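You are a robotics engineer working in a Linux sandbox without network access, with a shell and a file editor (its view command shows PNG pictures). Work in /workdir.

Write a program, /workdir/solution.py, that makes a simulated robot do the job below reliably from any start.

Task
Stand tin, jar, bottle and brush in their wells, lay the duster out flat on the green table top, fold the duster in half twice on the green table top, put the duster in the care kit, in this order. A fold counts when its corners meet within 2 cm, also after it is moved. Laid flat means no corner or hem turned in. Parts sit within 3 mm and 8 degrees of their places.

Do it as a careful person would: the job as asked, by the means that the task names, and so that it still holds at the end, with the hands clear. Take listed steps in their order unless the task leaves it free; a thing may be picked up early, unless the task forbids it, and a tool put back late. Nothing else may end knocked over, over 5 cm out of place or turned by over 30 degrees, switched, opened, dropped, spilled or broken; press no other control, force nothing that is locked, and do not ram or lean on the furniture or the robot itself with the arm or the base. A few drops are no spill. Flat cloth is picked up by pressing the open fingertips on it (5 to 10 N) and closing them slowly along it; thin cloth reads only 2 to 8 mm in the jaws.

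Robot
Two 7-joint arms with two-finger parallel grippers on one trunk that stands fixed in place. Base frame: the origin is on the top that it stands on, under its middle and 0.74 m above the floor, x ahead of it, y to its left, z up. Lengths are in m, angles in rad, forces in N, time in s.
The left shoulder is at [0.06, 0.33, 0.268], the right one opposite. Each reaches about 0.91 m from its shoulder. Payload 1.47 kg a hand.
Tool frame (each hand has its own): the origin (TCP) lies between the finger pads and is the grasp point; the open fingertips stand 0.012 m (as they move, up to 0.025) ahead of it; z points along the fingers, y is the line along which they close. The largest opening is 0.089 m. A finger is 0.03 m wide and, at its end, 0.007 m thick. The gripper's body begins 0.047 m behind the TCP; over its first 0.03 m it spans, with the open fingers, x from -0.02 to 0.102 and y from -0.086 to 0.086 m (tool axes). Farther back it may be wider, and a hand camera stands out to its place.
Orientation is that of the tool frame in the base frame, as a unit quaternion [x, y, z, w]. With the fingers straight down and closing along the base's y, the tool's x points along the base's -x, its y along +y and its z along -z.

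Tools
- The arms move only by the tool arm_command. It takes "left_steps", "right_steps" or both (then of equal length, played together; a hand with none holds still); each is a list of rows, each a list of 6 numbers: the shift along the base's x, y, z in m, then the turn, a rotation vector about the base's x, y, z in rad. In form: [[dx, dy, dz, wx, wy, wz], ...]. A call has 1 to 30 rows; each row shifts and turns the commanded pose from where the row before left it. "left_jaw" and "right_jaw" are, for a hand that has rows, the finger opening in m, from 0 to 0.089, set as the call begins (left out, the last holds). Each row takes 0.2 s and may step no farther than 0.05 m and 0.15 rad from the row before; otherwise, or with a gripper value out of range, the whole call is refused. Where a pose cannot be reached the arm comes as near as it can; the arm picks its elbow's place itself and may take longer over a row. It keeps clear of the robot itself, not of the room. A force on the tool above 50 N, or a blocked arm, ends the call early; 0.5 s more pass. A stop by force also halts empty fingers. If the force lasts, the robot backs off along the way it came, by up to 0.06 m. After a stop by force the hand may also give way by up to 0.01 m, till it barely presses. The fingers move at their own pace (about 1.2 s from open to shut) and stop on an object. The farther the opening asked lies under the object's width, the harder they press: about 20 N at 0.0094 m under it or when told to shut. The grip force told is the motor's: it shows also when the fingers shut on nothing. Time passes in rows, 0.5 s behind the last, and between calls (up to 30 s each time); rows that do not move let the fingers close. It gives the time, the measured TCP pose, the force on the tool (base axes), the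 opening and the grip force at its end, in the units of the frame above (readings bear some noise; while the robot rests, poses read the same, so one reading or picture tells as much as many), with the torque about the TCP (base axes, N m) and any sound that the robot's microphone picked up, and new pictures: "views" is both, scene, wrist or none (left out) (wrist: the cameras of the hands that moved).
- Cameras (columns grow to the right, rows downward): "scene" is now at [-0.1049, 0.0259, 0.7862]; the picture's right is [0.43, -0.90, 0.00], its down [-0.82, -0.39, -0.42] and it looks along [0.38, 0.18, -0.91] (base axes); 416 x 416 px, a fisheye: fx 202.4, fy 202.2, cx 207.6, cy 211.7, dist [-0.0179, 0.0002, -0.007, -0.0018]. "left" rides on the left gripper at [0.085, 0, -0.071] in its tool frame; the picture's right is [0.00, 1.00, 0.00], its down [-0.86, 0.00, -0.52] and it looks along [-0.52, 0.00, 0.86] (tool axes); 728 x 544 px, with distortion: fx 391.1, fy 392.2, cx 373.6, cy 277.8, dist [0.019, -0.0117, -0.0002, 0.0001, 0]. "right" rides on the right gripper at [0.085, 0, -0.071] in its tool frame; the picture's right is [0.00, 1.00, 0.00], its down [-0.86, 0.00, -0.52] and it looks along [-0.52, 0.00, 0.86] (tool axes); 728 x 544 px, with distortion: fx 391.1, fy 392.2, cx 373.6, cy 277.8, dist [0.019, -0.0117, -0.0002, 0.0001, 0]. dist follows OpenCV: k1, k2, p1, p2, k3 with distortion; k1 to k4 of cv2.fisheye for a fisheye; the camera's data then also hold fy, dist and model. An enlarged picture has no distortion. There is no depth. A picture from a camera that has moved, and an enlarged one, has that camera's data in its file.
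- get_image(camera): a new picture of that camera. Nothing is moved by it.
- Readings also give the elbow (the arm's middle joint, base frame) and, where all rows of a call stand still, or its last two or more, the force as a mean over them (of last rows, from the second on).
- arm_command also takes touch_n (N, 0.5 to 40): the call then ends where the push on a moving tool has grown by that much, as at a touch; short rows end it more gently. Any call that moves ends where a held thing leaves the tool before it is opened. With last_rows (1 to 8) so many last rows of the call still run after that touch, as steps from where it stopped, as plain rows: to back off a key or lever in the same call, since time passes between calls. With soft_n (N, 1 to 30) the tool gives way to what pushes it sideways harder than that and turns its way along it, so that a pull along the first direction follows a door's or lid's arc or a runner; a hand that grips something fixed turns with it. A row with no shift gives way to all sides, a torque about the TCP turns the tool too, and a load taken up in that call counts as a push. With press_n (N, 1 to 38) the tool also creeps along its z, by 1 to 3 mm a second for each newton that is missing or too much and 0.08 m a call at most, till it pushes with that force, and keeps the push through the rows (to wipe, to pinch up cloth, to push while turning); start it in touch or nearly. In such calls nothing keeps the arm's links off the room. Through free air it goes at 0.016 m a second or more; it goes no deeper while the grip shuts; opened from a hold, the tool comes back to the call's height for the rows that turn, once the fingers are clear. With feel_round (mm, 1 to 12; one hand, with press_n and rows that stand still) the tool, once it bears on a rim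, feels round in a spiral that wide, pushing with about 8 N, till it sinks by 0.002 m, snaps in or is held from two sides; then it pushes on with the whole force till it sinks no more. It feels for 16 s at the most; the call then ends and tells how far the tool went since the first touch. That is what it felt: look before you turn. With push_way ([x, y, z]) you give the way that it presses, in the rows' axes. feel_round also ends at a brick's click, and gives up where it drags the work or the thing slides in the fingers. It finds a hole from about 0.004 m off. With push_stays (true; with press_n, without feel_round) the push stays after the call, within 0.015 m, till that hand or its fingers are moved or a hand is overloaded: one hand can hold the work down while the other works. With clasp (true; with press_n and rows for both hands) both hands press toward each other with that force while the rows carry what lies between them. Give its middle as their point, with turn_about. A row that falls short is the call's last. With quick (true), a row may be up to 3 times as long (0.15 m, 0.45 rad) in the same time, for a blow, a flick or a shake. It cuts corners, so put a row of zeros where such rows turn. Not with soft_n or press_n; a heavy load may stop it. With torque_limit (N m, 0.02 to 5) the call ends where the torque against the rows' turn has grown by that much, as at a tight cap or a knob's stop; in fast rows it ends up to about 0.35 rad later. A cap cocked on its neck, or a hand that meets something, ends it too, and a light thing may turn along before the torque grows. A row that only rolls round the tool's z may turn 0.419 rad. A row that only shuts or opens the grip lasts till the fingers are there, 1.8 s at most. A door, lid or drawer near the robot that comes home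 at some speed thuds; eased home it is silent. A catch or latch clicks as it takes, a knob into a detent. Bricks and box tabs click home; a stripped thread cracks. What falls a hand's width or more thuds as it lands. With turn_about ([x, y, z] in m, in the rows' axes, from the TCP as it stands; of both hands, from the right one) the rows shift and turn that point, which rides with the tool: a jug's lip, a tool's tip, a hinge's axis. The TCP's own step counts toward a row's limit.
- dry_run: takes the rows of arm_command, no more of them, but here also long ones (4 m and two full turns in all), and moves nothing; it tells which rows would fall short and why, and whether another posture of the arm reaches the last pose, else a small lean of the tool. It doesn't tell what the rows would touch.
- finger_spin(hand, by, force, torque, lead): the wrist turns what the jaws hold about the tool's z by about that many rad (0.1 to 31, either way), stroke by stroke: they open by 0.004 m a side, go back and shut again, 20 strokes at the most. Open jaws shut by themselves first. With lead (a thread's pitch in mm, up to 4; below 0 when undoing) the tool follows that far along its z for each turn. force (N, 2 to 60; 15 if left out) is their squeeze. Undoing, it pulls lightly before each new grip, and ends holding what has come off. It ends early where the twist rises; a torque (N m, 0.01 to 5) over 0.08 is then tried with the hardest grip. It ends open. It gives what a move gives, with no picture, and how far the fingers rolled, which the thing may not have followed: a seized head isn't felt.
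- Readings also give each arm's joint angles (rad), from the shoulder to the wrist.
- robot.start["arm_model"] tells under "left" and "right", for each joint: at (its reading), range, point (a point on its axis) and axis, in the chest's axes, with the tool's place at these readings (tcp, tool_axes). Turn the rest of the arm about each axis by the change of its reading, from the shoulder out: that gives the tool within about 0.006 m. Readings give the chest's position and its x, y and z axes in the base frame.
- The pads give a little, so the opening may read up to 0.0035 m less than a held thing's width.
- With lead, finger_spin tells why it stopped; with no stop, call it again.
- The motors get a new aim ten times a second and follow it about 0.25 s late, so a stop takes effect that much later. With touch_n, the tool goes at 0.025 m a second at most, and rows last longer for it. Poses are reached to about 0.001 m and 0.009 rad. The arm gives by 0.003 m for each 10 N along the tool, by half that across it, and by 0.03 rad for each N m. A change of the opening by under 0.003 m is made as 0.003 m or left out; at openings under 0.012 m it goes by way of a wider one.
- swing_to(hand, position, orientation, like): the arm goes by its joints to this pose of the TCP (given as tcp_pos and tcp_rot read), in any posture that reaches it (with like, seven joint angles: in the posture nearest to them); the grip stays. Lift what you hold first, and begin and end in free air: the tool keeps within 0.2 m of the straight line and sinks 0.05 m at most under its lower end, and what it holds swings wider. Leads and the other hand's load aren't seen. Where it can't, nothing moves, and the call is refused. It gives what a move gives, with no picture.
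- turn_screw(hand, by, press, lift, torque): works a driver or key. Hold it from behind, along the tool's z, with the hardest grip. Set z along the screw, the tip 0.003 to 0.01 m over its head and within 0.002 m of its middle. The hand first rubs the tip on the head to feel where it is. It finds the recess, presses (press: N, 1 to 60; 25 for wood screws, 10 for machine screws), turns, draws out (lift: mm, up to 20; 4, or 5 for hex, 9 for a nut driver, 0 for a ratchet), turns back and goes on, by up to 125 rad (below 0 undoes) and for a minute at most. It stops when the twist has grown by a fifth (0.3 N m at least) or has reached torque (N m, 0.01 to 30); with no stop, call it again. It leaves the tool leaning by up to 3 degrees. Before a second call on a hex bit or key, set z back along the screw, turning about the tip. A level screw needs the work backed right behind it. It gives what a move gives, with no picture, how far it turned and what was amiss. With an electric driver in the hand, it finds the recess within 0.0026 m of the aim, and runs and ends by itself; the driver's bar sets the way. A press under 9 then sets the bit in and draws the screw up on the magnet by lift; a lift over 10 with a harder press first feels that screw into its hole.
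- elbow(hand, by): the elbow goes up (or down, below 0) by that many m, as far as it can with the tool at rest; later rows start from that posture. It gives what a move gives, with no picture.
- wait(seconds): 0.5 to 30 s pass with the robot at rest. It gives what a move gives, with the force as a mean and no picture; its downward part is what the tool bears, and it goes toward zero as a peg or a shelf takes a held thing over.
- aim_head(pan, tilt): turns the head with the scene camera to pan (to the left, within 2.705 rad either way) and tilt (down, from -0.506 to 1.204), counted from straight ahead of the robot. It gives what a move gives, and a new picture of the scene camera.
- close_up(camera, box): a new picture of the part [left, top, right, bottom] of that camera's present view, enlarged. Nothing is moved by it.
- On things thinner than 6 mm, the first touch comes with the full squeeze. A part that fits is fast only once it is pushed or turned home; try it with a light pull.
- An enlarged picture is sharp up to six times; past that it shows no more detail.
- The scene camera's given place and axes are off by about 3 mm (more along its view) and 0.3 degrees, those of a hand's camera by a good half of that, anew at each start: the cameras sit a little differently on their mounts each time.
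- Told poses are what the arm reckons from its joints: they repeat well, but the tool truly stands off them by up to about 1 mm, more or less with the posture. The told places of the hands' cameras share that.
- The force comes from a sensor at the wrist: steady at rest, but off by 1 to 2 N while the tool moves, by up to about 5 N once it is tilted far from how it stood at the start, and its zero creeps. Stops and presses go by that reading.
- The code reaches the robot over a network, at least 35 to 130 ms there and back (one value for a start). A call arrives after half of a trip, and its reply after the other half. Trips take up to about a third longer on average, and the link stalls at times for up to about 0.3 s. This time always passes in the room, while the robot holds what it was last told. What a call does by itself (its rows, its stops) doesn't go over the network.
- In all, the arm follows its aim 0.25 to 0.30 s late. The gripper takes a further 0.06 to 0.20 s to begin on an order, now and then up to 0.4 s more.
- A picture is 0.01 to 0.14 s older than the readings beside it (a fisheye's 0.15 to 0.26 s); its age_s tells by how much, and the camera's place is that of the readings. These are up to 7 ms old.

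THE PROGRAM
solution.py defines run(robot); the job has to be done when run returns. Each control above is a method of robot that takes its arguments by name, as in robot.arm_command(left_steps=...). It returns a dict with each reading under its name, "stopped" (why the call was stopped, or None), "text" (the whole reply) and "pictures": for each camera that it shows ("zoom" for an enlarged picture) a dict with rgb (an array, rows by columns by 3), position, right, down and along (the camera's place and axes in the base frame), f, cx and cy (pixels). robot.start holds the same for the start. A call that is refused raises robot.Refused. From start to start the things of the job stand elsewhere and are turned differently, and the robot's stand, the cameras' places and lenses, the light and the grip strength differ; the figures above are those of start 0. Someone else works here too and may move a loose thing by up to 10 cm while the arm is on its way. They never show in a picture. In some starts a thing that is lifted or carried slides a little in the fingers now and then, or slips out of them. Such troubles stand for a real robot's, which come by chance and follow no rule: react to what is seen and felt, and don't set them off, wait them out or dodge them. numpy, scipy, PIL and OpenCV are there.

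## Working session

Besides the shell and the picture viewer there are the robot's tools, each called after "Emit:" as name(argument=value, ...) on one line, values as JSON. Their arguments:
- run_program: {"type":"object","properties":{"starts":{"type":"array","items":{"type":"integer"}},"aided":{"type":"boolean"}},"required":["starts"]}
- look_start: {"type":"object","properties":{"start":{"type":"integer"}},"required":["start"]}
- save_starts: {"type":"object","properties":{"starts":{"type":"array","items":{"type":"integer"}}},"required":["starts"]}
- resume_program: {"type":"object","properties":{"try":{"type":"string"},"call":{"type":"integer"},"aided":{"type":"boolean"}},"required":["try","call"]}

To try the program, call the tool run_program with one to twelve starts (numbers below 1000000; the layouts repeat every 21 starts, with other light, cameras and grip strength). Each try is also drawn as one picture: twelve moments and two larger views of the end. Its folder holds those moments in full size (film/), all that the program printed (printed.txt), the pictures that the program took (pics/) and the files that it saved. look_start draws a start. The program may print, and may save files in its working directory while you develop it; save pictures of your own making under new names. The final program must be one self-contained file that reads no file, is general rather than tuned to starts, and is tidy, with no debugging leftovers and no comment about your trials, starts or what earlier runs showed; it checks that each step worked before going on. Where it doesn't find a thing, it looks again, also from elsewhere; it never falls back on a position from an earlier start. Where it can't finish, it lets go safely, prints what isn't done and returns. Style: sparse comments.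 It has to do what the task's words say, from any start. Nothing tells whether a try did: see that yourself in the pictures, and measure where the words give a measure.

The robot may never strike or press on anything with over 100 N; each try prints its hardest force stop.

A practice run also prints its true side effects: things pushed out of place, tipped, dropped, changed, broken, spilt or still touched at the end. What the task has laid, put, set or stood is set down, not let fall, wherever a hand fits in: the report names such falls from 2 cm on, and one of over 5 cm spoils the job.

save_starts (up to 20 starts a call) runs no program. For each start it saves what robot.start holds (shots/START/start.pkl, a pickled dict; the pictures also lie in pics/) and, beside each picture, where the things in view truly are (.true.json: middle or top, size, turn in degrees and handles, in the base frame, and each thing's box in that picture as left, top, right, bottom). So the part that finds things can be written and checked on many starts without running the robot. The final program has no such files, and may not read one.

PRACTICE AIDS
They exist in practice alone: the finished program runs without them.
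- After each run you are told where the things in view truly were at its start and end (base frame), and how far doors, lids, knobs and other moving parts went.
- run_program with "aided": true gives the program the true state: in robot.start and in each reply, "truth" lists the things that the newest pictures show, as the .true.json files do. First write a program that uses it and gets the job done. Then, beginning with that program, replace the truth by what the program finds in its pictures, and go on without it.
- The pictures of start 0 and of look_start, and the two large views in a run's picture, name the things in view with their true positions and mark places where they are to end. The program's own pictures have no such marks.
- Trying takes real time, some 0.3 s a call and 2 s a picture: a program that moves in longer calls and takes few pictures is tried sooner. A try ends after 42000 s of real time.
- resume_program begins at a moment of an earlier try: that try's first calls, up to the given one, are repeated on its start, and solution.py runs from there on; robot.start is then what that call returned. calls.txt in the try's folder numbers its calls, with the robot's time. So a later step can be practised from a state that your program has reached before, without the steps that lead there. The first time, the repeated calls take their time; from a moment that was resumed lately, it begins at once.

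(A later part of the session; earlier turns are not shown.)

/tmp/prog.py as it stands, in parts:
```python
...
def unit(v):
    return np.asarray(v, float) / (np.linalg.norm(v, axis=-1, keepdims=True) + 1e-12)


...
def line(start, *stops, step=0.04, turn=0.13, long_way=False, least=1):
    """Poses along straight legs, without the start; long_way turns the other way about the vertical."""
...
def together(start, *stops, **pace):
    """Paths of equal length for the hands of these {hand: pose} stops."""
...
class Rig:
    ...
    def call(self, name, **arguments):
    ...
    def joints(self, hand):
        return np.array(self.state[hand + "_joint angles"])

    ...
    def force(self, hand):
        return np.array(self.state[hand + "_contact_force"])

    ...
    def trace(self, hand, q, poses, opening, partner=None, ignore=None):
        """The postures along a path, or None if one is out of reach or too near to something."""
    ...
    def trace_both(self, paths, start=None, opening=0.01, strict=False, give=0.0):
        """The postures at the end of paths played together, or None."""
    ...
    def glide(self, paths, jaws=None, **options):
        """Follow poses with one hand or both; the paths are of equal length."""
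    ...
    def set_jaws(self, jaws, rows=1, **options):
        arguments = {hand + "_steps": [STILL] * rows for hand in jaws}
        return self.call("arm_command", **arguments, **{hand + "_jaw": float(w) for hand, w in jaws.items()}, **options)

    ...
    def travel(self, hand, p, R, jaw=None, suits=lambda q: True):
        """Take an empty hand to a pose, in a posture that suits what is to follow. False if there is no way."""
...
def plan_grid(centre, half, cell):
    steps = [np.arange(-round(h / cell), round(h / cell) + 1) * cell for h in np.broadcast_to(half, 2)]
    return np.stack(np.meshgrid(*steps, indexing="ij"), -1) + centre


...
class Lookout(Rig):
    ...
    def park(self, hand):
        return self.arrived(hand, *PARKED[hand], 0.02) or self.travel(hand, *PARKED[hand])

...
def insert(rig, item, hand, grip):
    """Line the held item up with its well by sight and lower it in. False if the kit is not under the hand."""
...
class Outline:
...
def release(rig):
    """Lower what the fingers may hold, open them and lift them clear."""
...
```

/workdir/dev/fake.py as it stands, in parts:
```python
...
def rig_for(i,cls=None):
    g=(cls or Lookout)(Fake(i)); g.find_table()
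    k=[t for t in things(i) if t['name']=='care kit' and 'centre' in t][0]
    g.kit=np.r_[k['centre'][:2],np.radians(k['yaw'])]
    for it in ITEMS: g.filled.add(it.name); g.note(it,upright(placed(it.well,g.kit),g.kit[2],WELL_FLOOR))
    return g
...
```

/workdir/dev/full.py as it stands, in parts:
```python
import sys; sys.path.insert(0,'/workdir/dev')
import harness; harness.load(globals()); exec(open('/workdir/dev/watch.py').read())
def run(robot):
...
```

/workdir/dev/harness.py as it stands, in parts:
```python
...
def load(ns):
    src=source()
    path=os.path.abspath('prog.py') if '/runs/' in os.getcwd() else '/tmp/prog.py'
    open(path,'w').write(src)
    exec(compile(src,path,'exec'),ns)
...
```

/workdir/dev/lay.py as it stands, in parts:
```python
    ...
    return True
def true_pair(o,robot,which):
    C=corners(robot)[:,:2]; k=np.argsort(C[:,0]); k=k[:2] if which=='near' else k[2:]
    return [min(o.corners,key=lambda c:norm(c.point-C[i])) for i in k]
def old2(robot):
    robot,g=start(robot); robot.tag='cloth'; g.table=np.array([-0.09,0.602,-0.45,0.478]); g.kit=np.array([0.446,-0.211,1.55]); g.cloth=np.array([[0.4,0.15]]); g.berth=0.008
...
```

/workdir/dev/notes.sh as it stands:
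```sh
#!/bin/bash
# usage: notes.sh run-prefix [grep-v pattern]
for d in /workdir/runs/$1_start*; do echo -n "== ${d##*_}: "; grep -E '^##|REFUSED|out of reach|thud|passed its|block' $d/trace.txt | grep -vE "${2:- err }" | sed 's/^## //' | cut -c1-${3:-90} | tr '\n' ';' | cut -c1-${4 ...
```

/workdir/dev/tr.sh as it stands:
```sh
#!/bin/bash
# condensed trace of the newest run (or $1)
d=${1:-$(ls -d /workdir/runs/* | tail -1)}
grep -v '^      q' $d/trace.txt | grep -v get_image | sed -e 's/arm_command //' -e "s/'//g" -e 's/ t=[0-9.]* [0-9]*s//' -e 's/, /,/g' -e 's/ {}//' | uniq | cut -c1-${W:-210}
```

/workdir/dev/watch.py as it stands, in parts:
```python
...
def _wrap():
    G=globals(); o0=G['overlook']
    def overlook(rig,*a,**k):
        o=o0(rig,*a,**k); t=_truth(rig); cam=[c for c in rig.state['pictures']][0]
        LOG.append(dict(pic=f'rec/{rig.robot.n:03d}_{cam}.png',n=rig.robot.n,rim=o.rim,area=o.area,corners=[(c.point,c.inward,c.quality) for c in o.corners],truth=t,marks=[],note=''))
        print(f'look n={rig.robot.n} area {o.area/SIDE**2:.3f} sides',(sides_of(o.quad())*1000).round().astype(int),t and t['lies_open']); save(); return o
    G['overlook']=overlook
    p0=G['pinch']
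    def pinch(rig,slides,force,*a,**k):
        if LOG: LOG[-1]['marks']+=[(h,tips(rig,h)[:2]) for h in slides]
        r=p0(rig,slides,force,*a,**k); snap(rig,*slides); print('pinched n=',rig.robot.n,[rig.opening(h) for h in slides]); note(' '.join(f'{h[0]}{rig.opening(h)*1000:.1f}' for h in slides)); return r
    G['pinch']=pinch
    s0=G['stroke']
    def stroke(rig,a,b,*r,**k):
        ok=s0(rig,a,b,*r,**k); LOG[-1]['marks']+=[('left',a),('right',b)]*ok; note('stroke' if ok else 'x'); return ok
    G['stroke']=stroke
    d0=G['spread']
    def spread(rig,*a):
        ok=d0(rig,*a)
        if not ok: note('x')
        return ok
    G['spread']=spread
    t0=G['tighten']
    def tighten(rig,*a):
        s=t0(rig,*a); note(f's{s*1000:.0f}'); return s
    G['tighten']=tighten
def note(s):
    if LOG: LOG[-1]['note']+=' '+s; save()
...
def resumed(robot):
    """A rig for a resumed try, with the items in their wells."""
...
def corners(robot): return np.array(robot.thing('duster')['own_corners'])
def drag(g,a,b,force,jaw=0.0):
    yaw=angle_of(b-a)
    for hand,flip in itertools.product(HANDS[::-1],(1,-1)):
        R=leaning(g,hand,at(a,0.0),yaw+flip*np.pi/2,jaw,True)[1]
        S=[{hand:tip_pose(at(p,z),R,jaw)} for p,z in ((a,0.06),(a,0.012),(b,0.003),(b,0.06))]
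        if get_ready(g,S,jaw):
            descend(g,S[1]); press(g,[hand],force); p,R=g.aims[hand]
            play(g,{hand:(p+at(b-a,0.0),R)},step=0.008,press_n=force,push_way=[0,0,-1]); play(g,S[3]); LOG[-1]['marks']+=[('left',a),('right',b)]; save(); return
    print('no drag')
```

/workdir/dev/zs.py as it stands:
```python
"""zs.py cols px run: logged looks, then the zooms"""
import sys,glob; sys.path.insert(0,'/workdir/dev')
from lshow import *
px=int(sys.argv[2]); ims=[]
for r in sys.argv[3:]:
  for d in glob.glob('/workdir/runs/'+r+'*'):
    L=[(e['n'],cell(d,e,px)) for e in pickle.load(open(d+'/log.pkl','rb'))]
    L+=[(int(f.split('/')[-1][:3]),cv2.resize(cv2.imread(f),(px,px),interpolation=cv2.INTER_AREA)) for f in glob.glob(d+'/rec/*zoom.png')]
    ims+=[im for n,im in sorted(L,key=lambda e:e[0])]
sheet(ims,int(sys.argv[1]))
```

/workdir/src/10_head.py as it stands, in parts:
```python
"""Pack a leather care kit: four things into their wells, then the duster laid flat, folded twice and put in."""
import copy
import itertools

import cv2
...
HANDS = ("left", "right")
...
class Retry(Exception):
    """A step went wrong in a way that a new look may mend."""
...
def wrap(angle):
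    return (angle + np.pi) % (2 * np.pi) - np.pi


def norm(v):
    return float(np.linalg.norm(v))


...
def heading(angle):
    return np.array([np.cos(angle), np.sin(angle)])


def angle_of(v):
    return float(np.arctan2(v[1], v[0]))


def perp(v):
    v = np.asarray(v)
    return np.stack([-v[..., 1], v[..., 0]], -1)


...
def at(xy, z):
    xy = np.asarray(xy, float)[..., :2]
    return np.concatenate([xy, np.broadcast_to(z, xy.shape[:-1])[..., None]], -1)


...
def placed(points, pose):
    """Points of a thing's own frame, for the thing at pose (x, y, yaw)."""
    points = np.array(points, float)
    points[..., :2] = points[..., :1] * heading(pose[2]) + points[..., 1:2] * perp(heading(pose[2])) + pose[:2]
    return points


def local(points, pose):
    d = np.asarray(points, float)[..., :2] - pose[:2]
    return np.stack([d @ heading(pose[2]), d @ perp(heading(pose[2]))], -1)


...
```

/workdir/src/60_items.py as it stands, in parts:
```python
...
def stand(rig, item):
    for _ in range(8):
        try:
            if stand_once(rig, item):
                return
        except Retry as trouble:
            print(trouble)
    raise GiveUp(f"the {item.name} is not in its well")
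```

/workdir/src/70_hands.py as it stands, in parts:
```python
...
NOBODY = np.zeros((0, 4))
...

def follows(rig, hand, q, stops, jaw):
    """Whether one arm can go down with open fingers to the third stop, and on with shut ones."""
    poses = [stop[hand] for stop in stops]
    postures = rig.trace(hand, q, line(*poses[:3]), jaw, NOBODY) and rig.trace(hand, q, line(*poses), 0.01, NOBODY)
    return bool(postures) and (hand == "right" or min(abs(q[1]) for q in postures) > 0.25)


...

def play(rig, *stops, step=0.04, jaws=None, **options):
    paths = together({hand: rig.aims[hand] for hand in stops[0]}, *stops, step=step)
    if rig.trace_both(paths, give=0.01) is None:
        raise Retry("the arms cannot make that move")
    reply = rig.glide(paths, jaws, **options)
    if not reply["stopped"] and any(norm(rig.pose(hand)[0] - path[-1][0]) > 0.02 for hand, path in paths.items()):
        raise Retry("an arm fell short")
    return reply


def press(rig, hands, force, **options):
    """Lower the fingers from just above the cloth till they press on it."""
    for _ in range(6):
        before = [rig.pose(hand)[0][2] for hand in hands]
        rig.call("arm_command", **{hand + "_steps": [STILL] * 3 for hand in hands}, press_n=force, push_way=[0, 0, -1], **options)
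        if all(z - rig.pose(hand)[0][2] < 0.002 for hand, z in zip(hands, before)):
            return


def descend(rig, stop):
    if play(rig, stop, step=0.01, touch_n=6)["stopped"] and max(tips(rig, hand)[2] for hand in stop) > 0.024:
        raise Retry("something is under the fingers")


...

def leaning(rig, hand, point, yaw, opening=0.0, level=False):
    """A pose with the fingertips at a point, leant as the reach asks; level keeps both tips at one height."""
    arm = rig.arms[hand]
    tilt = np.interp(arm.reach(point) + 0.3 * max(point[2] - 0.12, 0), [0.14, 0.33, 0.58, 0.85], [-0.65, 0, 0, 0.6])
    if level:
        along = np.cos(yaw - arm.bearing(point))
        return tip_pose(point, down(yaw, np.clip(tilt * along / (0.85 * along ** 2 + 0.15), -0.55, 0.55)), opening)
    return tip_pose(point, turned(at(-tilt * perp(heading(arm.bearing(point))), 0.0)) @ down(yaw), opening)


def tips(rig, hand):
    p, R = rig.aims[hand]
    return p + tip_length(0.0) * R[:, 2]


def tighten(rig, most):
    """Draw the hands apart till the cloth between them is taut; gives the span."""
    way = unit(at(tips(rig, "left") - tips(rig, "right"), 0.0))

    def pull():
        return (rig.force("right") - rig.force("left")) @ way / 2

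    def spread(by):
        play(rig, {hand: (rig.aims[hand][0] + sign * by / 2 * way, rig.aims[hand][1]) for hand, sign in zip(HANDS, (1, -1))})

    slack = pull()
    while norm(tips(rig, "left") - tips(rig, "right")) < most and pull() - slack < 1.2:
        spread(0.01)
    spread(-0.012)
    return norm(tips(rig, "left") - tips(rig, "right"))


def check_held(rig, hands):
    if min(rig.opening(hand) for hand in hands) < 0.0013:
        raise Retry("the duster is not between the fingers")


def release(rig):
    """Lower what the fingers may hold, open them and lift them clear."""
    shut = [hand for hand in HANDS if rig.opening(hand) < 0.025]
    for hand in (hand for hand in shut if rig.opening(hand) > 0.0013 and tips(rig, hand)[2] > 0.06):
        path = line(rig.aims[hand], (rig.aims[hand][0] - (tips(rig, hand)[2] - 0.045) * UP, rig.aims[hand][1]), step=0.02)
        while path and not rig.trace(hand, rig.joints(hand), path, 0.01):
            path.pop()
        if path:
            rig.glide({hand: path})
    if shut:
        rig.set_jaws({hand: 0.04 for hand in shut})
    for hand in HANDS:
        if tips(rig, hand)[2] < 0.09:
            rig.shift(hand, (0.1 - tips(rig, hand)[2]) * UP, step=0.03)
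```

```bash
cd /workdir; cp src/80_flatten.py dev/old_flatten.txt; cp src/70_hands.py dev/old_hands.txt; python - <<'EOF'
s=open('src/70_hands.py').read()
a=s.index('def follows('); b=s.index('def play(')
s=s[:a]+'''def follows(rig, hand, q, poses, jaw):
    """Whether one arm can go down with open fingers to the third of these poses, and on with shut ones."""
    postures = rig.trace(hand, q, line(*poses[:3]), jaw, NOBODY) and rig.trace(hand, q, line(*poses), 0.01, NOBODY)
    return bool(postures) and (hand == "right" or min(abs(q[1]) for q in postures) > 0.25)


class Errand:
    """One hand's poses for a move on the cloth: over it, just above it, and on with shut fingers."""

    def __init__(self, rig, hand, poses, jaw, paired=False):
        aside = [0, -0.12 * (paired and hand == "right"), 0]
        self.rig, self.hand, self.jaw = rig, hand, jaw
        self.poses = [(at(poses[0][0] + aside, 0.17), poses[0][1])] + poses

    def suits(self, q):
        return follows(self.rig, self.hand, q, self.poses, self.jaw)

    @functools.cached_property
    def postures(self):
        found = self.rig.postures(self.hand, *self.poses[0], self.jaw, NOBODY)
        return list(itertools.islice(filter(self.suits, found), 3))


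def stops_of(errands):
    return [dict(zip((errand.hand for errand in errands), poses)) for poses in zip(*(errand.poses for errand in errands))]


def agree(rig, errands, postures):
    stops, jaw = stops_of(errands), max(errand.jaw for errand in errands)
    return len(errands) == 1 or all(rig.trace_both(together(*part), postures, opening, strict=True)
                                    for part, opening in ((stops[:3], jaw), (stops, 0.01)))


def rehearse(rig, errands):
    """Postures from which the hands can play their errands together, or None."""
    if not all(errand.postures for errand in errands):
        return None
    choices = itertools.product(*([(errand.hand, q) for q in errand.postures] for errand in errands))
    return next((choice for choice in map(dict, choices) if agree(rig, errands, choice)), None)


def get_ready(rig, errands):
    """Bring the empty hands over the cloth, in postures that suit their errands."""
    postures = rehearse(rig, errands)
    if postures is None:
        return False
    for hand in HANDS[::-1]:
        if hand not in postures or hand == "right" and len(postures) == 2:
            rig.park(hand)
    for errand in errands:
        def suits(q):
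            return errand.suits(q) and agree(rig, errands, postures | {errand.hand: q})

        if not rig.travel(errand.hand, *errand.poses[0], errand.jaw, suits):
            return False
        postures[errand.hand] = rig.joints(errand.hand)
    play(rig, stops_of(errands)[1], jaws={errand.hand: errand.jaw for errand in errands})
    return True


def can_play(rig, *stops):
    return rig.trace_both(together({hand: rig.aims[hand] for hand in stops[0]}, *stops), give=0.01) is not None


'''+s[b:]
s=s.replace('''    paths = together({hand: rig.aims[hand] for hand in stops[0]}, *stops, step=step)
    if rig.trace_both(paths, give=0.01) is None:
        raise Retry("the arms cannot make that move")
''','''    if not can_play(rig, *stops):
        raise Retry("the arms cannot make that move")
    paths = together({hand: rig.aims[hand] for hand in stops[0]}, *stops, step=step)
''')
a=s.index('def pinch('); b=s.index('def leaning(')
s=s[:a]+'''def pinch(rig, hands, force):
    press(rig, hands, force)
    rig.set_jaws({hand: 0.0 for hand in hands}, 8, press_n=force, push_way=[0, 0, -1])


'''+s[b:]
s=s.replace('''def check_held(rig, hands):
    if min(rig.opening(hand) for hand in hands) < 0.0013:
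''','''def holding(rig, hand):
    return 0.0006 < rig.opening(hand) < 0.02


def check_held(rig, hands):
    if not all(holding(rig, hand) for hand in hands):
''').replace("rig.opening(hand) > 0.0013 and tips","holding(rig, hand) and tips")
open('src/70_hands.py','w').write(s)
s=open('src/10_head.py').read().replace('import copy\n','import copy\nimport functools\n'); open('src/10_head.py','w').write(s)
EOF
cat > src/80_flatten.py <<'EOF'
# ---------------------------------------------------------------- laying the duster flat

SIGN = {"left": 1, "right": -1}
SPAN = 0.26


def lane(rig):
    """The middle of the free strip of table beside the kit."""
    edge = placed(KIT_HALF * np.array([[1, 1], [1, -1], [-1, 1], [-1, -1]]), rig.kit)[:, 1].max()
    return max(edge + SIDE / 2 + 0.025, 0.12)


class Hold:
    """A grip on the very edge at a corner: one finger lands on the cloth, the other on the table beside it."""

    def __init__(self, outline, corner, side, flip):
        self.side, self.out = side, heading(angle_of(-corner.inward) + side * (np.pi - max(corner.angle, 1.2)) / 2)
        depth = np.interp(np.degrees(corner.angle), [60, 90, 135], [0.035, 0.027, 0.021] if side else [0.042, 0.038, 0.026])
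        inner = corner.point + depth * corner.inward
        rim = np.roll(outline.rim, 40 - corner.index, 0)[:80] - inner
        self.jaw = float(np.clip((rim[np.abs(rim @ perp(self.out)) < 0.014] @ self.out).max(initial=0.0) + 0.003, 0.02, 0.05))
        self.point, self.yaw = inner + self.jaw / 2 * self.out, angle_of(self.out) + flip * np.pi / 2

    def approach(self, rig, hand):
        return [leaning(rig, hand, at(self.point, z), self.yaw, opening, True)
                for z, opening in ((0.06, self.jaw), (0.012, self.jaw), (0.035, 0.0))]


def holds_at(outline, corner):
    return [Hold(outline, corner, side, flip) for side in (0, 1, -1) for flip in (1, -1)]


def let_lie(rig, outs):
    """Open the fingers and brush the tips that they held outward."""
    rig.glide({hand: [(rig.aims[hand][0] + at(t * out, z), rig.aims[hand][1]) for t, z in
                      ((0, -0.004), (0, -0.004), (0.005, -0.004), (0.011, -0.004), (0.018, -0.004), (0.025, -0.004),
                       (0.032, -0.003), (0.036, 0.015), (0.036, 0.05), (0.036, 0.085))]
               for hand, out in outs.items()}, {hand: 0.024 for hand in outs})


class Lay:
    """The way of two hands that hang the cloth from a corner each and draw it onto the table, along x or against it."""

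    def __init__(self, rig, corners, way):
        across = corners["left"].point - corners["right"].point
        self.rig, self.way, self.width = rig, way, norm(across)
        self.centre, self.turn = corners["right"].point + across / 2, wrap(np.pi / 2 - angle_of(across))
        self.ahead = np.sign(sum(corner.inward for corner in corners.values()) @ perp(across))
        self.end = np.array([rig.table[1] - (0.07 if way > 0 else 0.325), lane(rig)])

    def out(self, hand, hold):
        """The way from the laid cloth's corner out through the fingers."""
        slant = wrap(angle_of([self.ahead, SIGN[hand]]) + hold.side * np.pi / 4 - angle_of([self.ahead, 0]))
        return heading(angle_of([self.way, 0]) + slant * self.way * self.ahead)

    def pose(self, hand, hold, share, centre, z, span):
        change = self.turn + wrap(angle_of(self.way * self.ahead * self.out(hand, hold)) - angle_of(hold.out) - self.turn)
        point = centre + SIGN[hand] * span / 2 * heading(np.pi / 2 - (1 - share) * self.turn)
        return leaning(self.rig, hand, at(point, z), hold.yaw + share * change)

    def lift(self, hand, hold):
        hang = self.end - [0.3 * self.way, 0]
        return [self.pose(hand, hold, share, self.centre + (hang - self.centre) * share ** 2, z, min(self.width - 0.04, 0.22))
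                for share, z in ((0.1, 0.17), (0.55, 0.28), (1, 0.31))]

    def draw(self, hand, hold, span, wipe=False):
        """With wipe, the cloth is drawn in over the table's far edge, which turns out what is tucked under."""
        path = ((-0.345, 0.3), (-0.345, 0.12), (-0.22, 0.04)) if wipe else ((-0.3, 0.28), (-0.255, 0.25))
        return [self.pose(hand, hold, 1, self.end + [t * self.way, 0], z, span) for t, z in path + ((-0.015, 0.012), (0, 0.008))]

    def errand(self, hand, hold):
        poses = hold.approach(self.rig, hand) + self.lift(hand, hold) + self.draw(hand, hold, SPAN)
        poses.append((poses[-1][0] + at(0.036 * self.out(hand, hold), 0.01), poses[-1][1]))
        return Errand(self.rig, hand, poses, hold.jaw, True)


def lays(rig, outline, pair, ways):
    """The ways to lay the cloth from this pair of corners, the likeliest first."""
    for way, order in itertools.product(ways, (1, -1)):
        corners = dict(zip(HANDS, sorted(pair, key=lambda corner: -corner.point[1])[::order]))
        lay, options = Lay(rig, corners, way), []
        for hand in HANDS:
            holds = sorted(holds_at(outline, corners[hand]), key=lambda hold: abs(lay.out(hand, hold)[1]))
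            options.append([(hold, errand) for hold in holds for errand in [lay.errand(hand, hold)] if errand.postures])
            if not options[-1]:
                break
        else:
            for (i, left), (k, right) in sorted(itertools.product(*map(enumerate, options)), key=lambda two: two[0][0] + two[1][0])[:8]:
                yield lay, dict(zip(HANDS, (left[0], right[0]))), [left[1], right[1]]


def spread(rig, outline, pair, ways, wipe):
    """Hang the cloth from two corners and draw it onto the table. False if the hands cannot get at them."""
    for lay, holds, errands in lays(rig, outline, pair, ways):
        if get_ready(rig, errands):
            break
    else:
        return False

    def draw(span, wipe=False):
        return [dict(zip(HANDS, poses)) for poses in zip(*(lay.draw(hand, holds[hand], span, wipe) for hand in HANDS))]

    print('lay', lay.way, lay.ahead, round(lay.turn, 2), [(round(abs(lay.out(h, holds[h])[1]), 1), round(holds[h].jaw, 3)) for h in HANDS])
    stops = stops_of(errands)
    descend(rig, stops[2])
    pinch(rig, HANDS, 5)
    check_held(rig, HANDS)
    play(rig, *stops[3:7], step=0.03)
    span = tighten(rig, 0.28)
    wipe = wipe and lay.way < 0 and span < 0.268 and all(holding(rig, hand) for hand in HANDS)
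    paths = [draw(span, wipe), draw(span), draw(min(span, SPAN))]
    play(rig, *next((path for path in paths if can_play(rig, *path)), paths[-1]), step=0.03)
    let_lie(rig, {hand: lay.out(hand, holds[hand]) for hand in HANDS})
    return True


def draw_out(rig, outline, corner):
    """Hang the cloth from one corner and draw it onto the table. False if no hand can get at it."""
    far, near = rig.table[1] - 0.06, rig.table[1] - 0.37
    for hand, hold, way in itertools.product(HANDS, holds_at(outline, corner), sorted((1, -1), key=lambda w: w * corner.inward[0])):
        start, end = (near, far)[::way]
        yaw = hold.yaw + wrap(angle_of([way, 0]) - angle_of(hold.out))
        poses = hold.approach(rig, hand) + [leaning(rig, hand, at(hold.point, 0.2), hold.yaw)]
        poses += [leaning(rig, hand, np.array([x, lane(rig), z]), yaw)
                  for x, z in ((start, 0.42), (start, 0.35), (end - 0.02 * way, 0.02), (end, 0.008), (end + 0.036 * way, 0.018))]
        errands = [Errand(rig, hand, poses, hold.jaw)]
        if get_ready(rig, errands):
            stops = stops_of(errands)
            descend(rig, stops[2])
            pinch(rig, [hand], 5)
            check_held(rig, [hand])
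            play(rig, *stops[3:-1], step=0.03)
            let_lie(rig, {hand: np.array([way, 0.0])})
            return True
    return False


EOF
python - <<'EOF'
s=open('/workdir/dev/watch.py').read()
a=s.index("    s0=G['stroke']"); b=s.index("    d0=G['spread']")
s=s[:a]+s[b:]
a=s.index("def drag(")
s=s[:a]+'''def true_pair(o,robot,which):
    C=corners(robot)[:,:2]; k=np.argsort(C[:,0]); k=k[:2] if which=='near' else k[2:] if which=='far' else which
    return [min(o.corners,key=lambda c:norm(c.point-C[i])) for i in k]
'''
open('/workdir/dev/watch.py','w').write(s)
EOF
cat > /tmp/f1.py <<'EOF'
import sys; sys.path.insert(0,'/workdir/dev')
from fake import *
from multiprocessing import Pool
import time
def square(c,yaw):
    G=plan_grid(c,0.25,CELL); return Outline(G,box(SIDE/2+0.002)(local(G,np.r_[c,yaw])))
def job(a):
    i,yaw,k,way=a
    g=rig_for(i); g.berth=0.008; o=square(np.array([g.table[1]-0.19,lane(g)]),yaw)
    Q=sorted(o.corners,key=lambda c:(angle_of(c.point-o.centre)-yaw)%(2*np.pi)); pair=(Q[k],Q[(k+1)%4]); t=time.time()
    for lay,holds,errands in lays(g,o,pair,(way,)):
        if rehearse(g,errands): return ''.join('BCD'[int(round(abs(lay.out(h,holds[h])[1])*1.8))] for h in HANDS)+('=' if lay.way==lay.ahead else 'f')+f'{time.time()-t:.0f}'
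    return f'---{time.time()-t:.0f}'
if __name__=='__main__':
    J=list(itertools.product((4,5,19,1),(0.05,-0.15),range(4),(1,-1)))
    R=dict(zip(J,Pool().map(job,J)))
    for i,yaw in itertools.product((4,5,19,1),(0.05,-0.15)): print(i,yaw,' | '.join(n+' '+' '.join(R[i,yaw,k,w] for w in (1,-1)) for k,n in enumerate(('left','near','right','far'))))
EOF
nproc; time OMP_NUM_THREADS=1 python /tmp/f1.py
```

```text
2
4 0.05 left BD=2 ---4 | near BBf1 DB=1 | right BB=2 BBf2 | far BB=1 BBf2
4 -0.15 left BD=1 ---4 | near BBf1 DB=1 | right CBf2 DB=2 | far BB=2 BBf2
5 0.05 left ---2 CDf4 | near ---2 CB=1 | right BB=2 BBf2 | far BB=2 BBf2
5 -0.15 left ---2 CDf1 | near BBf1 CB=1 | right ---1 ---1 | far ---1 ---1
19 0.05 left ---2 ---2 | near ---1 DB=1 | right BC=2 BCf2 | far BB=2 CBf2
19 -0.15 left ---3 CDf1 | near ---1 DB=2 | right ---4 CD=1 | far BB=2 BBf1
1 0.05 left ---2 ---2 | near CBf1 DB=1 | right BB=2 BBf2 | far ---2 DBf2
1 -0.15 left CB=2 ---2 | near ---1 DB=1 | right ---1 ---2 | far ---1 ---2
real	0m58.362s
user	1m51.945s
sys	0m0.574s
```

```bash
cd /workdir; cat > solution.py <<'EOF'
import sys; sys.path.insert(0,'/workdir/dev')
import harness; harness.load(globals()); exec(open('/workdir/dev/watch.py').read())
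def run(robot):
    robot,g=resumed(robot); g.berth=0.008; g.cloth=np.array([[0.4,0.13]])
    for w,ways,wipe in (((0,1),(-1,),True),('near',(1,),False),('far',(-1,),False),('near',(-1,),False)):
        o=overlook(g); note(f'{w}{ways[0]}')
        try: spread(g,o,true_pair(o,robot,w),ways,wipe)
        except Retry as e: note(str(e)[:25]); release(g)
    overlook(g)
EOF
```

```text
(no output)
```

Emit:
resume_program(try="049_start4", call=293, aided=true)

```text
start 4: the program ran to its end; ended at 570 s after 47 calls; force stops 0; side effects: none; picture: runs/055_start4/film.png
truly, at the start (base frame, m): care kit middle [0.46, -0.238, 0.015], turned 89.0 degrees; horsehair brush middle [0.238, -0.107, 0.018], turned 162.0 degrees; balm tin middle [0.263, -0.349, 0.014], turned -115.0 degrees; wax jar middle [0.166, -0.18, 0.021], turned 34.0 degrees; lotion bottle middle [0.327, 0.007, 0.042], turned 154.0 degrees; duster middle [0.32, 0.21, 0.016], its own corners [[0.358, 0.094, 0.001], [0.325, 0.194, 0.001], [0.223, 0.299, 0.001], [0.392, 0.233, 0.001]], 25% lying open; green table top top [0.25, 0.012, 0.0], turned 0.0 degrees; care kit top [0.461, -0.188, 0.005], turned 89.0 degrees
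truly, at the end (base frame, m): care kit middle [0.46, -0.238, 0.015], turned 89.0 degrees; horsehair brush middle [0.457, -0.337, 0.03], turned 179.0 degrees; balm tin middle [0.521, -0.327, 0.026], turned -112.0 degrees; wax jar middle [0.395, -0.314, 0.033], turned -23.0 degrees; lotion bottle middle [0.392, -0.36, 0.054], turned 11.0 degrees; duster middle [0.438, 0.27, 0.007], its own corners [[0.488, 0.241, 0.001], [0.284, 0.311, 0.004], [0.424, 0.267, 0.001], [0.618, 0.271, -0.03]], 60% lying open; green table top top [0.25, 0.012, 0.0], turned 0.0 degrees; care kit top [0.461, -0.188, 0.005], turned 89.0 degrees
```

```bash
cd /workdir; dev/notes.sh 055 "look|pinched" 100 900; python dev/zs.py 5 280 055
```

```text
== start4: lay -1 -1.0 -0.04 [(np.float64(1.0), 0.028), (np.float64(0.0), 0.022)];
```

View /workdir/viz/m.png

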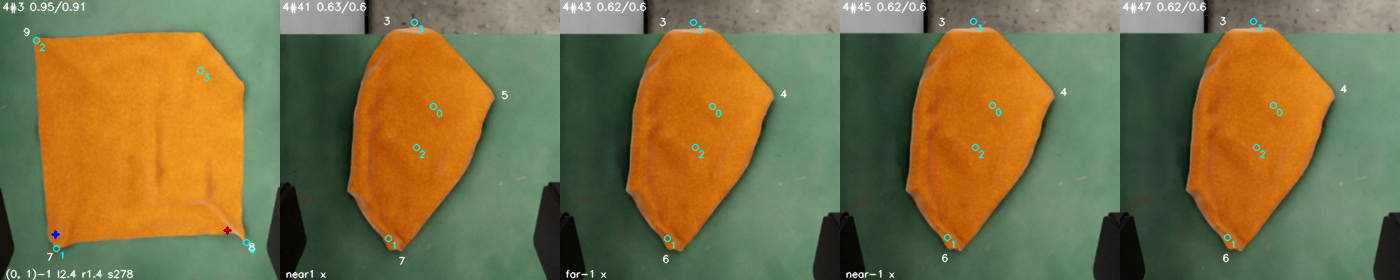

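```bash
cd /workdir; W=250 dev/tr.sh | sed -n '14,40p' | sed -E 's/p=\[([^]]*)\]/\1/g; s/([0-9]\.[0-9]{3})[0-9]/\1/g'; python - <<'EOF'
import cv2,numpy as np,glob
fs=sorted(glob.glob('runs/055_start4/rec/01*.png')+glob.glob('runs/055_start4/rec/02*.png'))
print(fs); cv2.imwrite('viz/m.png',np.hstack([cv2.imread(f)[200:520,210:540] for f in fs]))
EOF
```

```text
[12] {press_n: 5,push_way: [0,0,-1]} L n=3 0.213,0.264,0.038 F=[-0.2,-0.1,0.9] o=0.028/0.1 R n=3 0.206,0.021,0.030 F=[0.1,0.0,0.0] o=0.022/0.0
[13] {press_n: 5,push_way: [0,0,-1]} L n=3 0.213,0.264,0.036 F=[-0.2,-0.4,1.0] o=0.028/0.0 R n=3 0.206,0.021,0.026 F=[-0.1,-0.5,3.3] o=0.022/0.0
[14] {press_n: 5,push_way: [0,0,-1]} L n=3 0.213,0.264,0.034 F=[-0.3,-0.2,0.9] o=0.028/0.1 R n=3 0.206,0.021,0.026 F=[-0.5,-1.3,7.1] o=0.022/0.1
[15] {press_n: 5,push_way: [0,0,-1]} L n=3 0.213,0.264,0.032 F=[-0.2,-0.3,1.1] o=0.028/0.1 R n=3 0.206,0.021,0.026 F=[-0.1,-0.4,4.5] o=0.022/0.3
[16] {press_n: 5,push_way: [0,0,-1]} L n=3 0.213,0.264,0.030 F=[-0.3,-0.4,1.0] o=0.028/0.0 R n=3 0.206,0.021,0.026 F=[0.2,-0.1,3.9] o=0.022/0.6
[17] {press_n: 5,push_way: [0,0,-1]} L n=3 0.213,0.264,0.029 F=[-0.4,-0.1,4.3] o=0.028/0.2 R n=3 0.206,0.021,0.026 F=[0.1,-0.2,3.8] o=0.022/0.1
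[18] {left_jaw: 0.0,right_jaw: 0.0,press_n: 5,push_way: [0,0,-1]} L n=8 0.214,0.264,0.029 F=[-0.2,-0.4,4.5] o=0.002/8.5 R n=8 0.207,0.022,0.026 F=[0.7,0.7,3.4] o=0.001/2.2
      cloth [[0.193,0.0,0.001],[0.185,0.273,0.001],[0.468,0.287,0.001],[0.423,0.058,0.001]] open 0.91 top 0.014
## pinched n= 20 [0.002,0.001]
[21] elbow {by: -0.026} L n=0 0.214,0.264,0.029 F=[-0.1,-0.5,4.2] o=0.002/9.1
[22] L n=20 0.506,0.231,0.326 F=[0.0,1.1,-0.3] o=0.002/8.1 R n=20 0.503,0.008,0.326 F=[0.5,-0.1,-0.1] o=0.001/1.4
[23] elbow {by: -0.014} L n=0 0.506,0.231,0.326 F=[0.4,0.2,0.2] o=0.002/7.7
[24] L n=1 0.535,0.230,0.330 F=[0.5,0.0,-0.1] o=0.002/7.6 R n=1 0.532,0.008,0.331 F=[0.1,0.0,-0.2] o=0.001/1.6
[25] elbow {by: -0.017} L n=0 0.535,0.230,0.331 F=[0.3,0.2,0.2] o=0.002/7.7
[26] L n=1 0.564,0.230,0.333 F=[0.2,0.3,0.1] o=0.002/8.1 R n=1 0.561,0.007,0.335 F=[0.5,0.2,-0.5] o=0.001/1.6
[27] L n=1 0.564,0.234,0.333 F=[0.0,0.1,0.0] o=0.002/8.4 R n=1 0.561,0.002,0.334 F=[0.6,0.3,0.0] o=0.001/1.4
[28] L n=1 0.565,0.240,0.334 F=[0.5,0.0,0.3] o=0.002/8.0 R n=1 0.561,-0.002,0.336 F=[0.2,0.7,-0.2] o=0.001/1.8
[29] L n=1 0.564,0.245,0.333 F=[0.3,0.0,-0.3] o=0.002/7.8 R n=1 0.561,-0.007,0.335 F=[0.3,0.3,-0.3] o=0.000/0.0
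[30] L n=1 0.565,0.250,0.333 F=[0.3,0.2,0.2] o=0.002/7.9 R n=1 0.560,-0.012,0.335 F=[0.4,0.1,-0.4] o=0.000/0.1
[31] L n=1 0.564,0.254,0.333 F=[0.1,-0.3,0.2] o=0.002/7.9 R n=1 0.561,-0.017,0.335 F=[0.4,0.1,-0.3] o=0.000/0.2
[32] L n=1 0.565,0.260,0.333 F=[0.2,0.1,0.0] o=0.002/7.9 R n=1 0.561,-0.022,0.335 F=[0.4,0.2,0.0] o=0.000/0.1
[33] L n=1 0.564,0.264,0.334 F=[0.3,-0.1,0.2] o=0.002/7.7 R n=1 0.560,-0.027,0.334 F=[0.5,-0.1,-0.2] o=0.000/0.0
[34] L n=1 0.564,0.259,0.334 F=[0.3,0.3,-0.1] o=0.002/7.3 R n=1 0.560,-0.021,0.335 F=[0.3,-0.1,-0.4] o=0.000/0.0
[35] L n=17 0.272,0.256,0.034 F=[0.6,-0.2,0.5] o=0.002/7.8 R n=17 0.265,-0.019,0.031 F=[0.5,0.4,-0.2] o=0.000/0.2
[36] {left_jaw: 0.024,right_jaw: 0.024} L n=10 0.272,0.292,0.12 F=[0.4,-0.3,0.0] o=0.024/0.1 R n=10 0.229,-0.019,0.117 F=[0.3,0.1,-0.3] o=0.024/0.0
[37] R n=14 0.331,-0.385,0.329 F=[0.8,-0.1,0.4] o=0.024/0.0
[38] {left_jaw: 0.089} L n=8 0.287,0.145,0.360 F=[0.7,0.6,-0.1] o=0.088/0.1
['runs/055_start4/rec/019_left.png', 'runs/055_start4/rec/020_right.png']
```

View /workdir/viz/m.png

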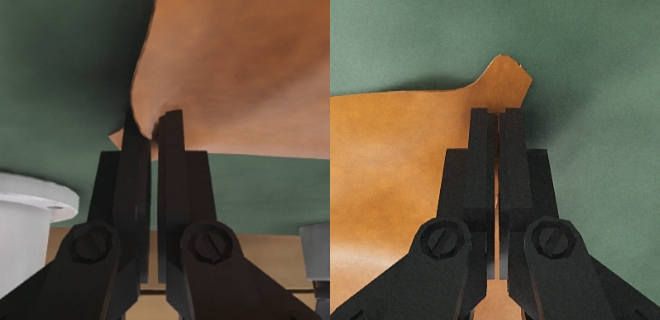

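```bash
cd /workdir; python - <<'EOF'
s=open('src/70_hands.py').read()
a=s.index('def tighten('); b=s.index('def holding(')
s=s[:a]+'''def tighten(rig, safe, most):
    """Draw the hands apart to a span that the cloth surely has, then on till it pulls; gives the span."""
    way = unit(at(tips(rig, "left") - tips(rig, "right"), 0.0))

    def span():
        return norm(tips(rig, "left") - tips(rig, "right"))

    def pull_at(goal):
        stop = {hand: (rig.aims[hand][0] + sign * (goal - span()) / 2 * way, rig.aims[hand][1]) for hand, sign in zip(HANDS, (1, -1))}
        play(rig, *[stop] * 5)
        return (rig.force("right") - rig.force("left")) @ way / 2

    if safe < most - 0.01:
        slack = pull_at(safe - 0.01)
        for goal in np.arange(safe, most, 0.007):
            if pull_at(goal) > slack + 0.35:
                return goal - 0.005
    return most


'''+s[b:]
s=s.replace('''    for _ in range(6):
        before = [rig.pose(hand)[0][2] for hand in hands]
        rig.call("arm_command", **{hand + "_steps": [STILL] * 3 for hand in hands}, press_n=force, push_way=[0, 0, -1], **options)
        if all(z - rig.pose(hand)[0][2] < 0.002 for hand, z in zip(hands, before)):''','''    for _ in range(8):
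        before = [rig.pose(hand)[0][2] for hand in hands]
        rig.call("arm_command", **{hand + "_steps": [STILL] * 5 for hand in hands}, press_n=force, push_way=[0, 0, -1], **options)
        if all(z - rig.pose(hand)[0][2] < 0.001 for hand, z in zip(hands, before)):''')
open('src/70_hands.py','w').write(s)
s=open('src/80_flatten.py').read()
s=s.replace('''        inner = corner.point + depth * corner.inward
''','''        self.inner = inner = corner.point + depth * corner.inward
        self.inset = depth / np.sqrt(2)
''').replace("((0.06, self.jaw), (0.012, self.jaw), (0.035, 0.0))","((0.06, self.jaw), (0.007, self.jaw), (0.035, 0.0))")
s=s.replace('''    span = tighten(rig, 0.28)
    wipe = wipe and lay.way < 0 and span < 0.268 and all(holding(rig, hand) for hand in HANDS)
    paths = [draw(span, wipe), draw(span), draw(min(span, SPAN))]
    play(rig, *next((path for path in paths if can_play(rig, *path)), paths[-1]), step=0.03)
''','''    span = tighten(rig, norm(holds["left"].inner - holds["right"].inner), SIDE - sum(hold.inset for hold in holds.values()))
    wipe = wipe and lay.way < 0 and all(holding(rig, hand) for hand in HANDS) and can_play(rig, *draw(span, True))
    print('span', round(span, 3), wipe, [(rig.opening(h), rig.state[h + '_finger_force']) for h in HANDS])
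    play(rig, *draw(span, wipe), step=0.03)
''').replace("SPAN = 0.26","SPAN = 0.25").replace("min(self.width - 0.04, 0.22))","min(self.width - 0.055, 0.22))")
s=s.replace("[(round(abs(lay.out(h, holds[h])[1]), 1), round(holds[h].jaw, 3)) for h in HANDS]","''.join('BCD'[int(round(abs(lay.out(h, holds[h])[1]) * 1.8))] for h in HANDS)")
open('src/80_flatten.py','w').write(s)
EOF
```

```text
(no output)
```

Emit:
resume_program(try="049_start4", call=293, aided=true)

```text
start 4: the program ran to its end; ended at 567 s after 37 calls; force stops 0; side effects: none; picture: runs/056_start4/film.png
truly, at the start (base frame, m): care kit middle [0.46, -0.238, 0.015], turned 89.0 degrees; horsehair brush middle [0.238, -0.107, 0.018], turned 162.0 degrees; balm tin middle [0.263, -0.349, 0.014], turned -115.0 degrees; wax jar middle [0.166, -0.18, 0.021], turned 34.0 degrees; lotion bottle middle [0.327, 0.007, 0.042], turned 154.0 degrees; duster middle [0.32, 0.21, 0.016], its own corners [[0.358, 0.094, 0.001], [0.325, 0.194, 0.001], [0.223, 0.299, 0.001], [0.392, 0.233, 0.001]], 25% lying open; green table top top [0.25, 0.012, 0.0], turned 0.0 degrees; care kit top [0.461, -0.188, 0.005], turned 89.0 degrees
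truly, at the end (base frame, m): care kit middle [0.46, -0.238, 0.015], turned 89.0 degrees; horsehair brush middle [0.457, -0.337, 0.03], turned 179.0 degrees; balm tin middle [0.521, -0.327, 0.026], turned -112.0 degrees; wax jar middle [0.395, -0.314, 0.033], turned -23.0 degrees; lotion bottle middle [0.392, -0.36, 0.054], turned 11.0 degrees; duster middle [0.453, 0.238, 0.004], its own corners [[0.542, 0.265, 0.001], [0.28, 0.269, 0.001], [0.502, 0.281, 0.001], [0.608, 0.217, -0.039]], 51% lying open; green table top top [0.25, 0.012, 0.0], turned 0.0 degrees; care kit top [0.461, -0.188, 0.005], turned 89.0 degrees
```

```bash
cd /workdir; dev/notes.sh 056 "look|pinched" 100 900; python dev/zs.py 5 280 056
```

```text
== start4: lay -1 -1.0 -0.04 DB;span 0.223 True [(0.0017, 20.2), (0.0007, 0.1)];
```

View /workdir/viz/m.png

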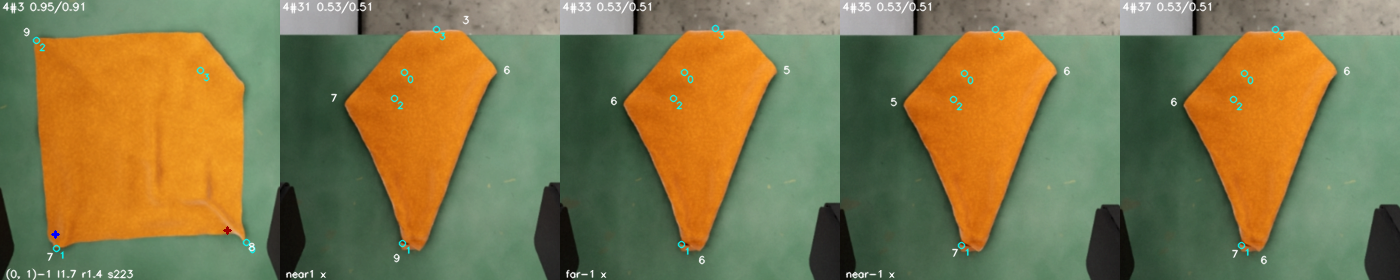

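```bash
cd /workdir; W=250 dev/tr.sh | sed -n '12,30p' | grep -v cloth | sed -E 's/p=\[([^]]*)\]/\1/g' | cut -c1-200; python - <<'EOF'
import re,glob,collections
D=collections.defaultdict(list)
for f in sorted(glob.glob('/workdir/runs/0[2-5]*/trace.txt')):
    for l in open(f):
        if "press_n" in l and "_jaw': 0.0" in l.replace("0.0,","0.0 ").replace("0.0}","0.0 "):
            for o,F in re.findall(r'o=([\d.]+)/([\d.]+)',l):
                if float(o)<0.0046: D[round(float(o)*1000,1)].append(round(float(F)))
for k in sorted(D): print(k,sorted(D[k])[::max(1,len(D[k])//16)],len(D[k]))
EOF
```

```text
[10] elbow {by: -0.0209} L n=0 0.2135,0.265,0.0537 F=[-0.1,-0.3,0.8] o=0.0286/0.0
[11] {touch_n: 6} L n=2 0.2134,0.2649,0.0362 F=[-0.2,-0.4,1.0] o=0.0286/0.1 R n=2 0.2063,0.0211,0.0317 F=[0.6,0.0,-0.1] o=0.0224/0.0
[12] {press_n: 5,push_way: [0,0,-1]} L n=5 0.2134,0.2648,0.0326 F=[-0.2,-0.4,0.6] o=0.0286/0.0 R n=5 0.2068,0.0225,0.0265 F=[-0.2,-0.4,5.9] o=0.0224/0.4
[13] {press_n: 5,push_way: [0,0,-1]} L n=5 0.2134,0.265,0.0302 F=[-0.1,-0.1,3.4] o=0.0286/0.0 R n=5 0.2068,0.0224,0.0265 F=[0.0,0.2,4.5] o=0.0224/0.0
[14] {press_n: 5,push_way: [0,0,-1]} L n=5 0.2136,0.265,0.0301 F=[-0.8,-0.2,5.5] o=0.0286/0.0 R n=5 0.2068,0.0225,0.0265 F=[-0.3,-0.3,7.1] o=0.0224/0.1
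[15] {left_jaw: 0.0,right_jaw: 0.0,press_n: 5,push_way: [0,0,-1]} L n=8 0.2139,0.2652,0.03 F=[-0.8,-0.4,5.2] o=0.0017/19.6 R n=8 0.2076,0.0221,0.026 F=[0.0,-1.0,7.5] o=0.0014/1.3
## pinched n= 17 [0.0017,0.0014]
[18] elbow {by: -0.0261} L n=0 0.2138,0.2654,0.0302 F=[-0.2,-0.5,1.4] o=0.0017/19.9
[19] L n=20 0.5056,0.2252,0.3272 F=[0.3,0.3,-0.1] o=0.0017/19.6 R n=20 0.5025,0.0147,0.3262 F=[0.4,0.0,-0.3] o=0.0007/0.0
[20] elbow {by: -0.0147} L n=0 0.5051,0.2245,0.3271 F=[0.2,0.1,-0.1] o=0.0017/19.6
[21] L n=1 0.5355,0.2245,0.3314 F=[0.1,0.0,-0.3] o=0.0017/20.1 R n=1 0.5329,0.0144,0.3316 F=[0.7,0.1,0.0] o=0.0007/0.1
[22] L n=1 0.565,0.223,0.3339 F=[0.2,0.2,-0.1] o=0.0017/19.4 R n=1 0.5612,0.0135,0.3346 F=[0.6,0.0,-0.5] o=0.0007/0.0
[23] L n=5 0.5645,0.229,0.3338 F=[0.2,0.3,0.0] o=0.0017/19.8 R n=5 0.5607,0.0076,0.3352 F=[0.4,0.1,0.2] o=0.0007/0.1
[24] L n=5 0.5646,0.2337,0.3338 F=[0.1,-0.1,0.1] o=0.0017/20.2 R n=5 0.5603,0.0029,0.3351 F=[0.6,0.5,-0.5] o=0.0007/0.1
## span 0.223 True [(0.0017,20.2),(0.0007,0.1)]
[25] L n=22 0.2721,0.2286,0.035 F=[0.7,0.1,0.7] o=0.0017/19.8 R n=22 0.2639,0.0079,0.0317 F=[0.1,0.0,-0.2] o=0.0007/0.0
[26] {left_jaw: 0.024,right_jaw: 0.024} L n=10 0.2731,0.2649,0.1193 F=[0.4,-0.4,-0.2] o=0.0235/0.1 R n=10 0.2285,0.0082,0.117 F=[0.4,0.0,-0.2] o=0.0235/0.1
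[27] R n=14 0.3301,-0.3846,0.3292 F=[0.6,0.1,-0.5] o=0.0235/0.1
0.0 [0, 16, 16, 16, 17, 17, 18, 21, 23, 23] 10
0.4 [1] 1
0.7 [20, 21] 2
0.8 [0] 1
1.1 [0] 1
1.2 [4, 24] 2
1.4 [1, 2, 20, 20, 28, 28, 28] 7
1.6 [23, 24, 24, 24, 24, 26, 26, 26, 28] 9
1.7 [20, 20, 20, 20, 20, 20, 20] 7
1.9 [26, 28] 2
2.0 [3, 5, 7, 8, 20, 20, 20, 20, 20, 23, 24, 24, 24, 28, 28, 28, 28] 50
2.2 [3, 4, 5, 5, 27, 27, 27, 28, 28, 28, 28, 28, 28, 28, 28, 28, 29] 17
2.3 [2, 3, 7, 8, 12] 5
2.4 [2, 2, 2, 3, 3, 4, 4, 4, 5, 5, 5, 6, 7, 8, 8, 9, 20, 20, 20, 20, 24] 42
2.5 [5, 5, 6, 6, 7, 7, 8, 8, 9, 9, 10, 27, 28, 28, 28, 28] 16
2.6 [4, 5] 2
2.7 [2, 2, 3, 3, 4, 7, 7, 8, 20, 20] 10
2.8 [3, 3, 4, 6, 6, 10, 24, 24] 8
2.9 [3, 3, 4, 5, 5, 5, 5, 6, 6, 7, 7, 7, 7, 7, 9, 13, 14, 26, 26, 27, 27, 28, 28, 28, 28] 25
3.1 [5, 20] 2
3.2 [3, 3, 4, 5, 5, 6, 7, 9, 11] 9
3.3 [19] 1
3.5 [4, 9] 2
3.6 [5, 6, 7, 8, 8, 28] 6
3.7 [20, 20] 2
3.8 [6] 1
4.0 [9, 28] 2
4.1 [4, 4, 8] 3
4.4 [6] 1
```

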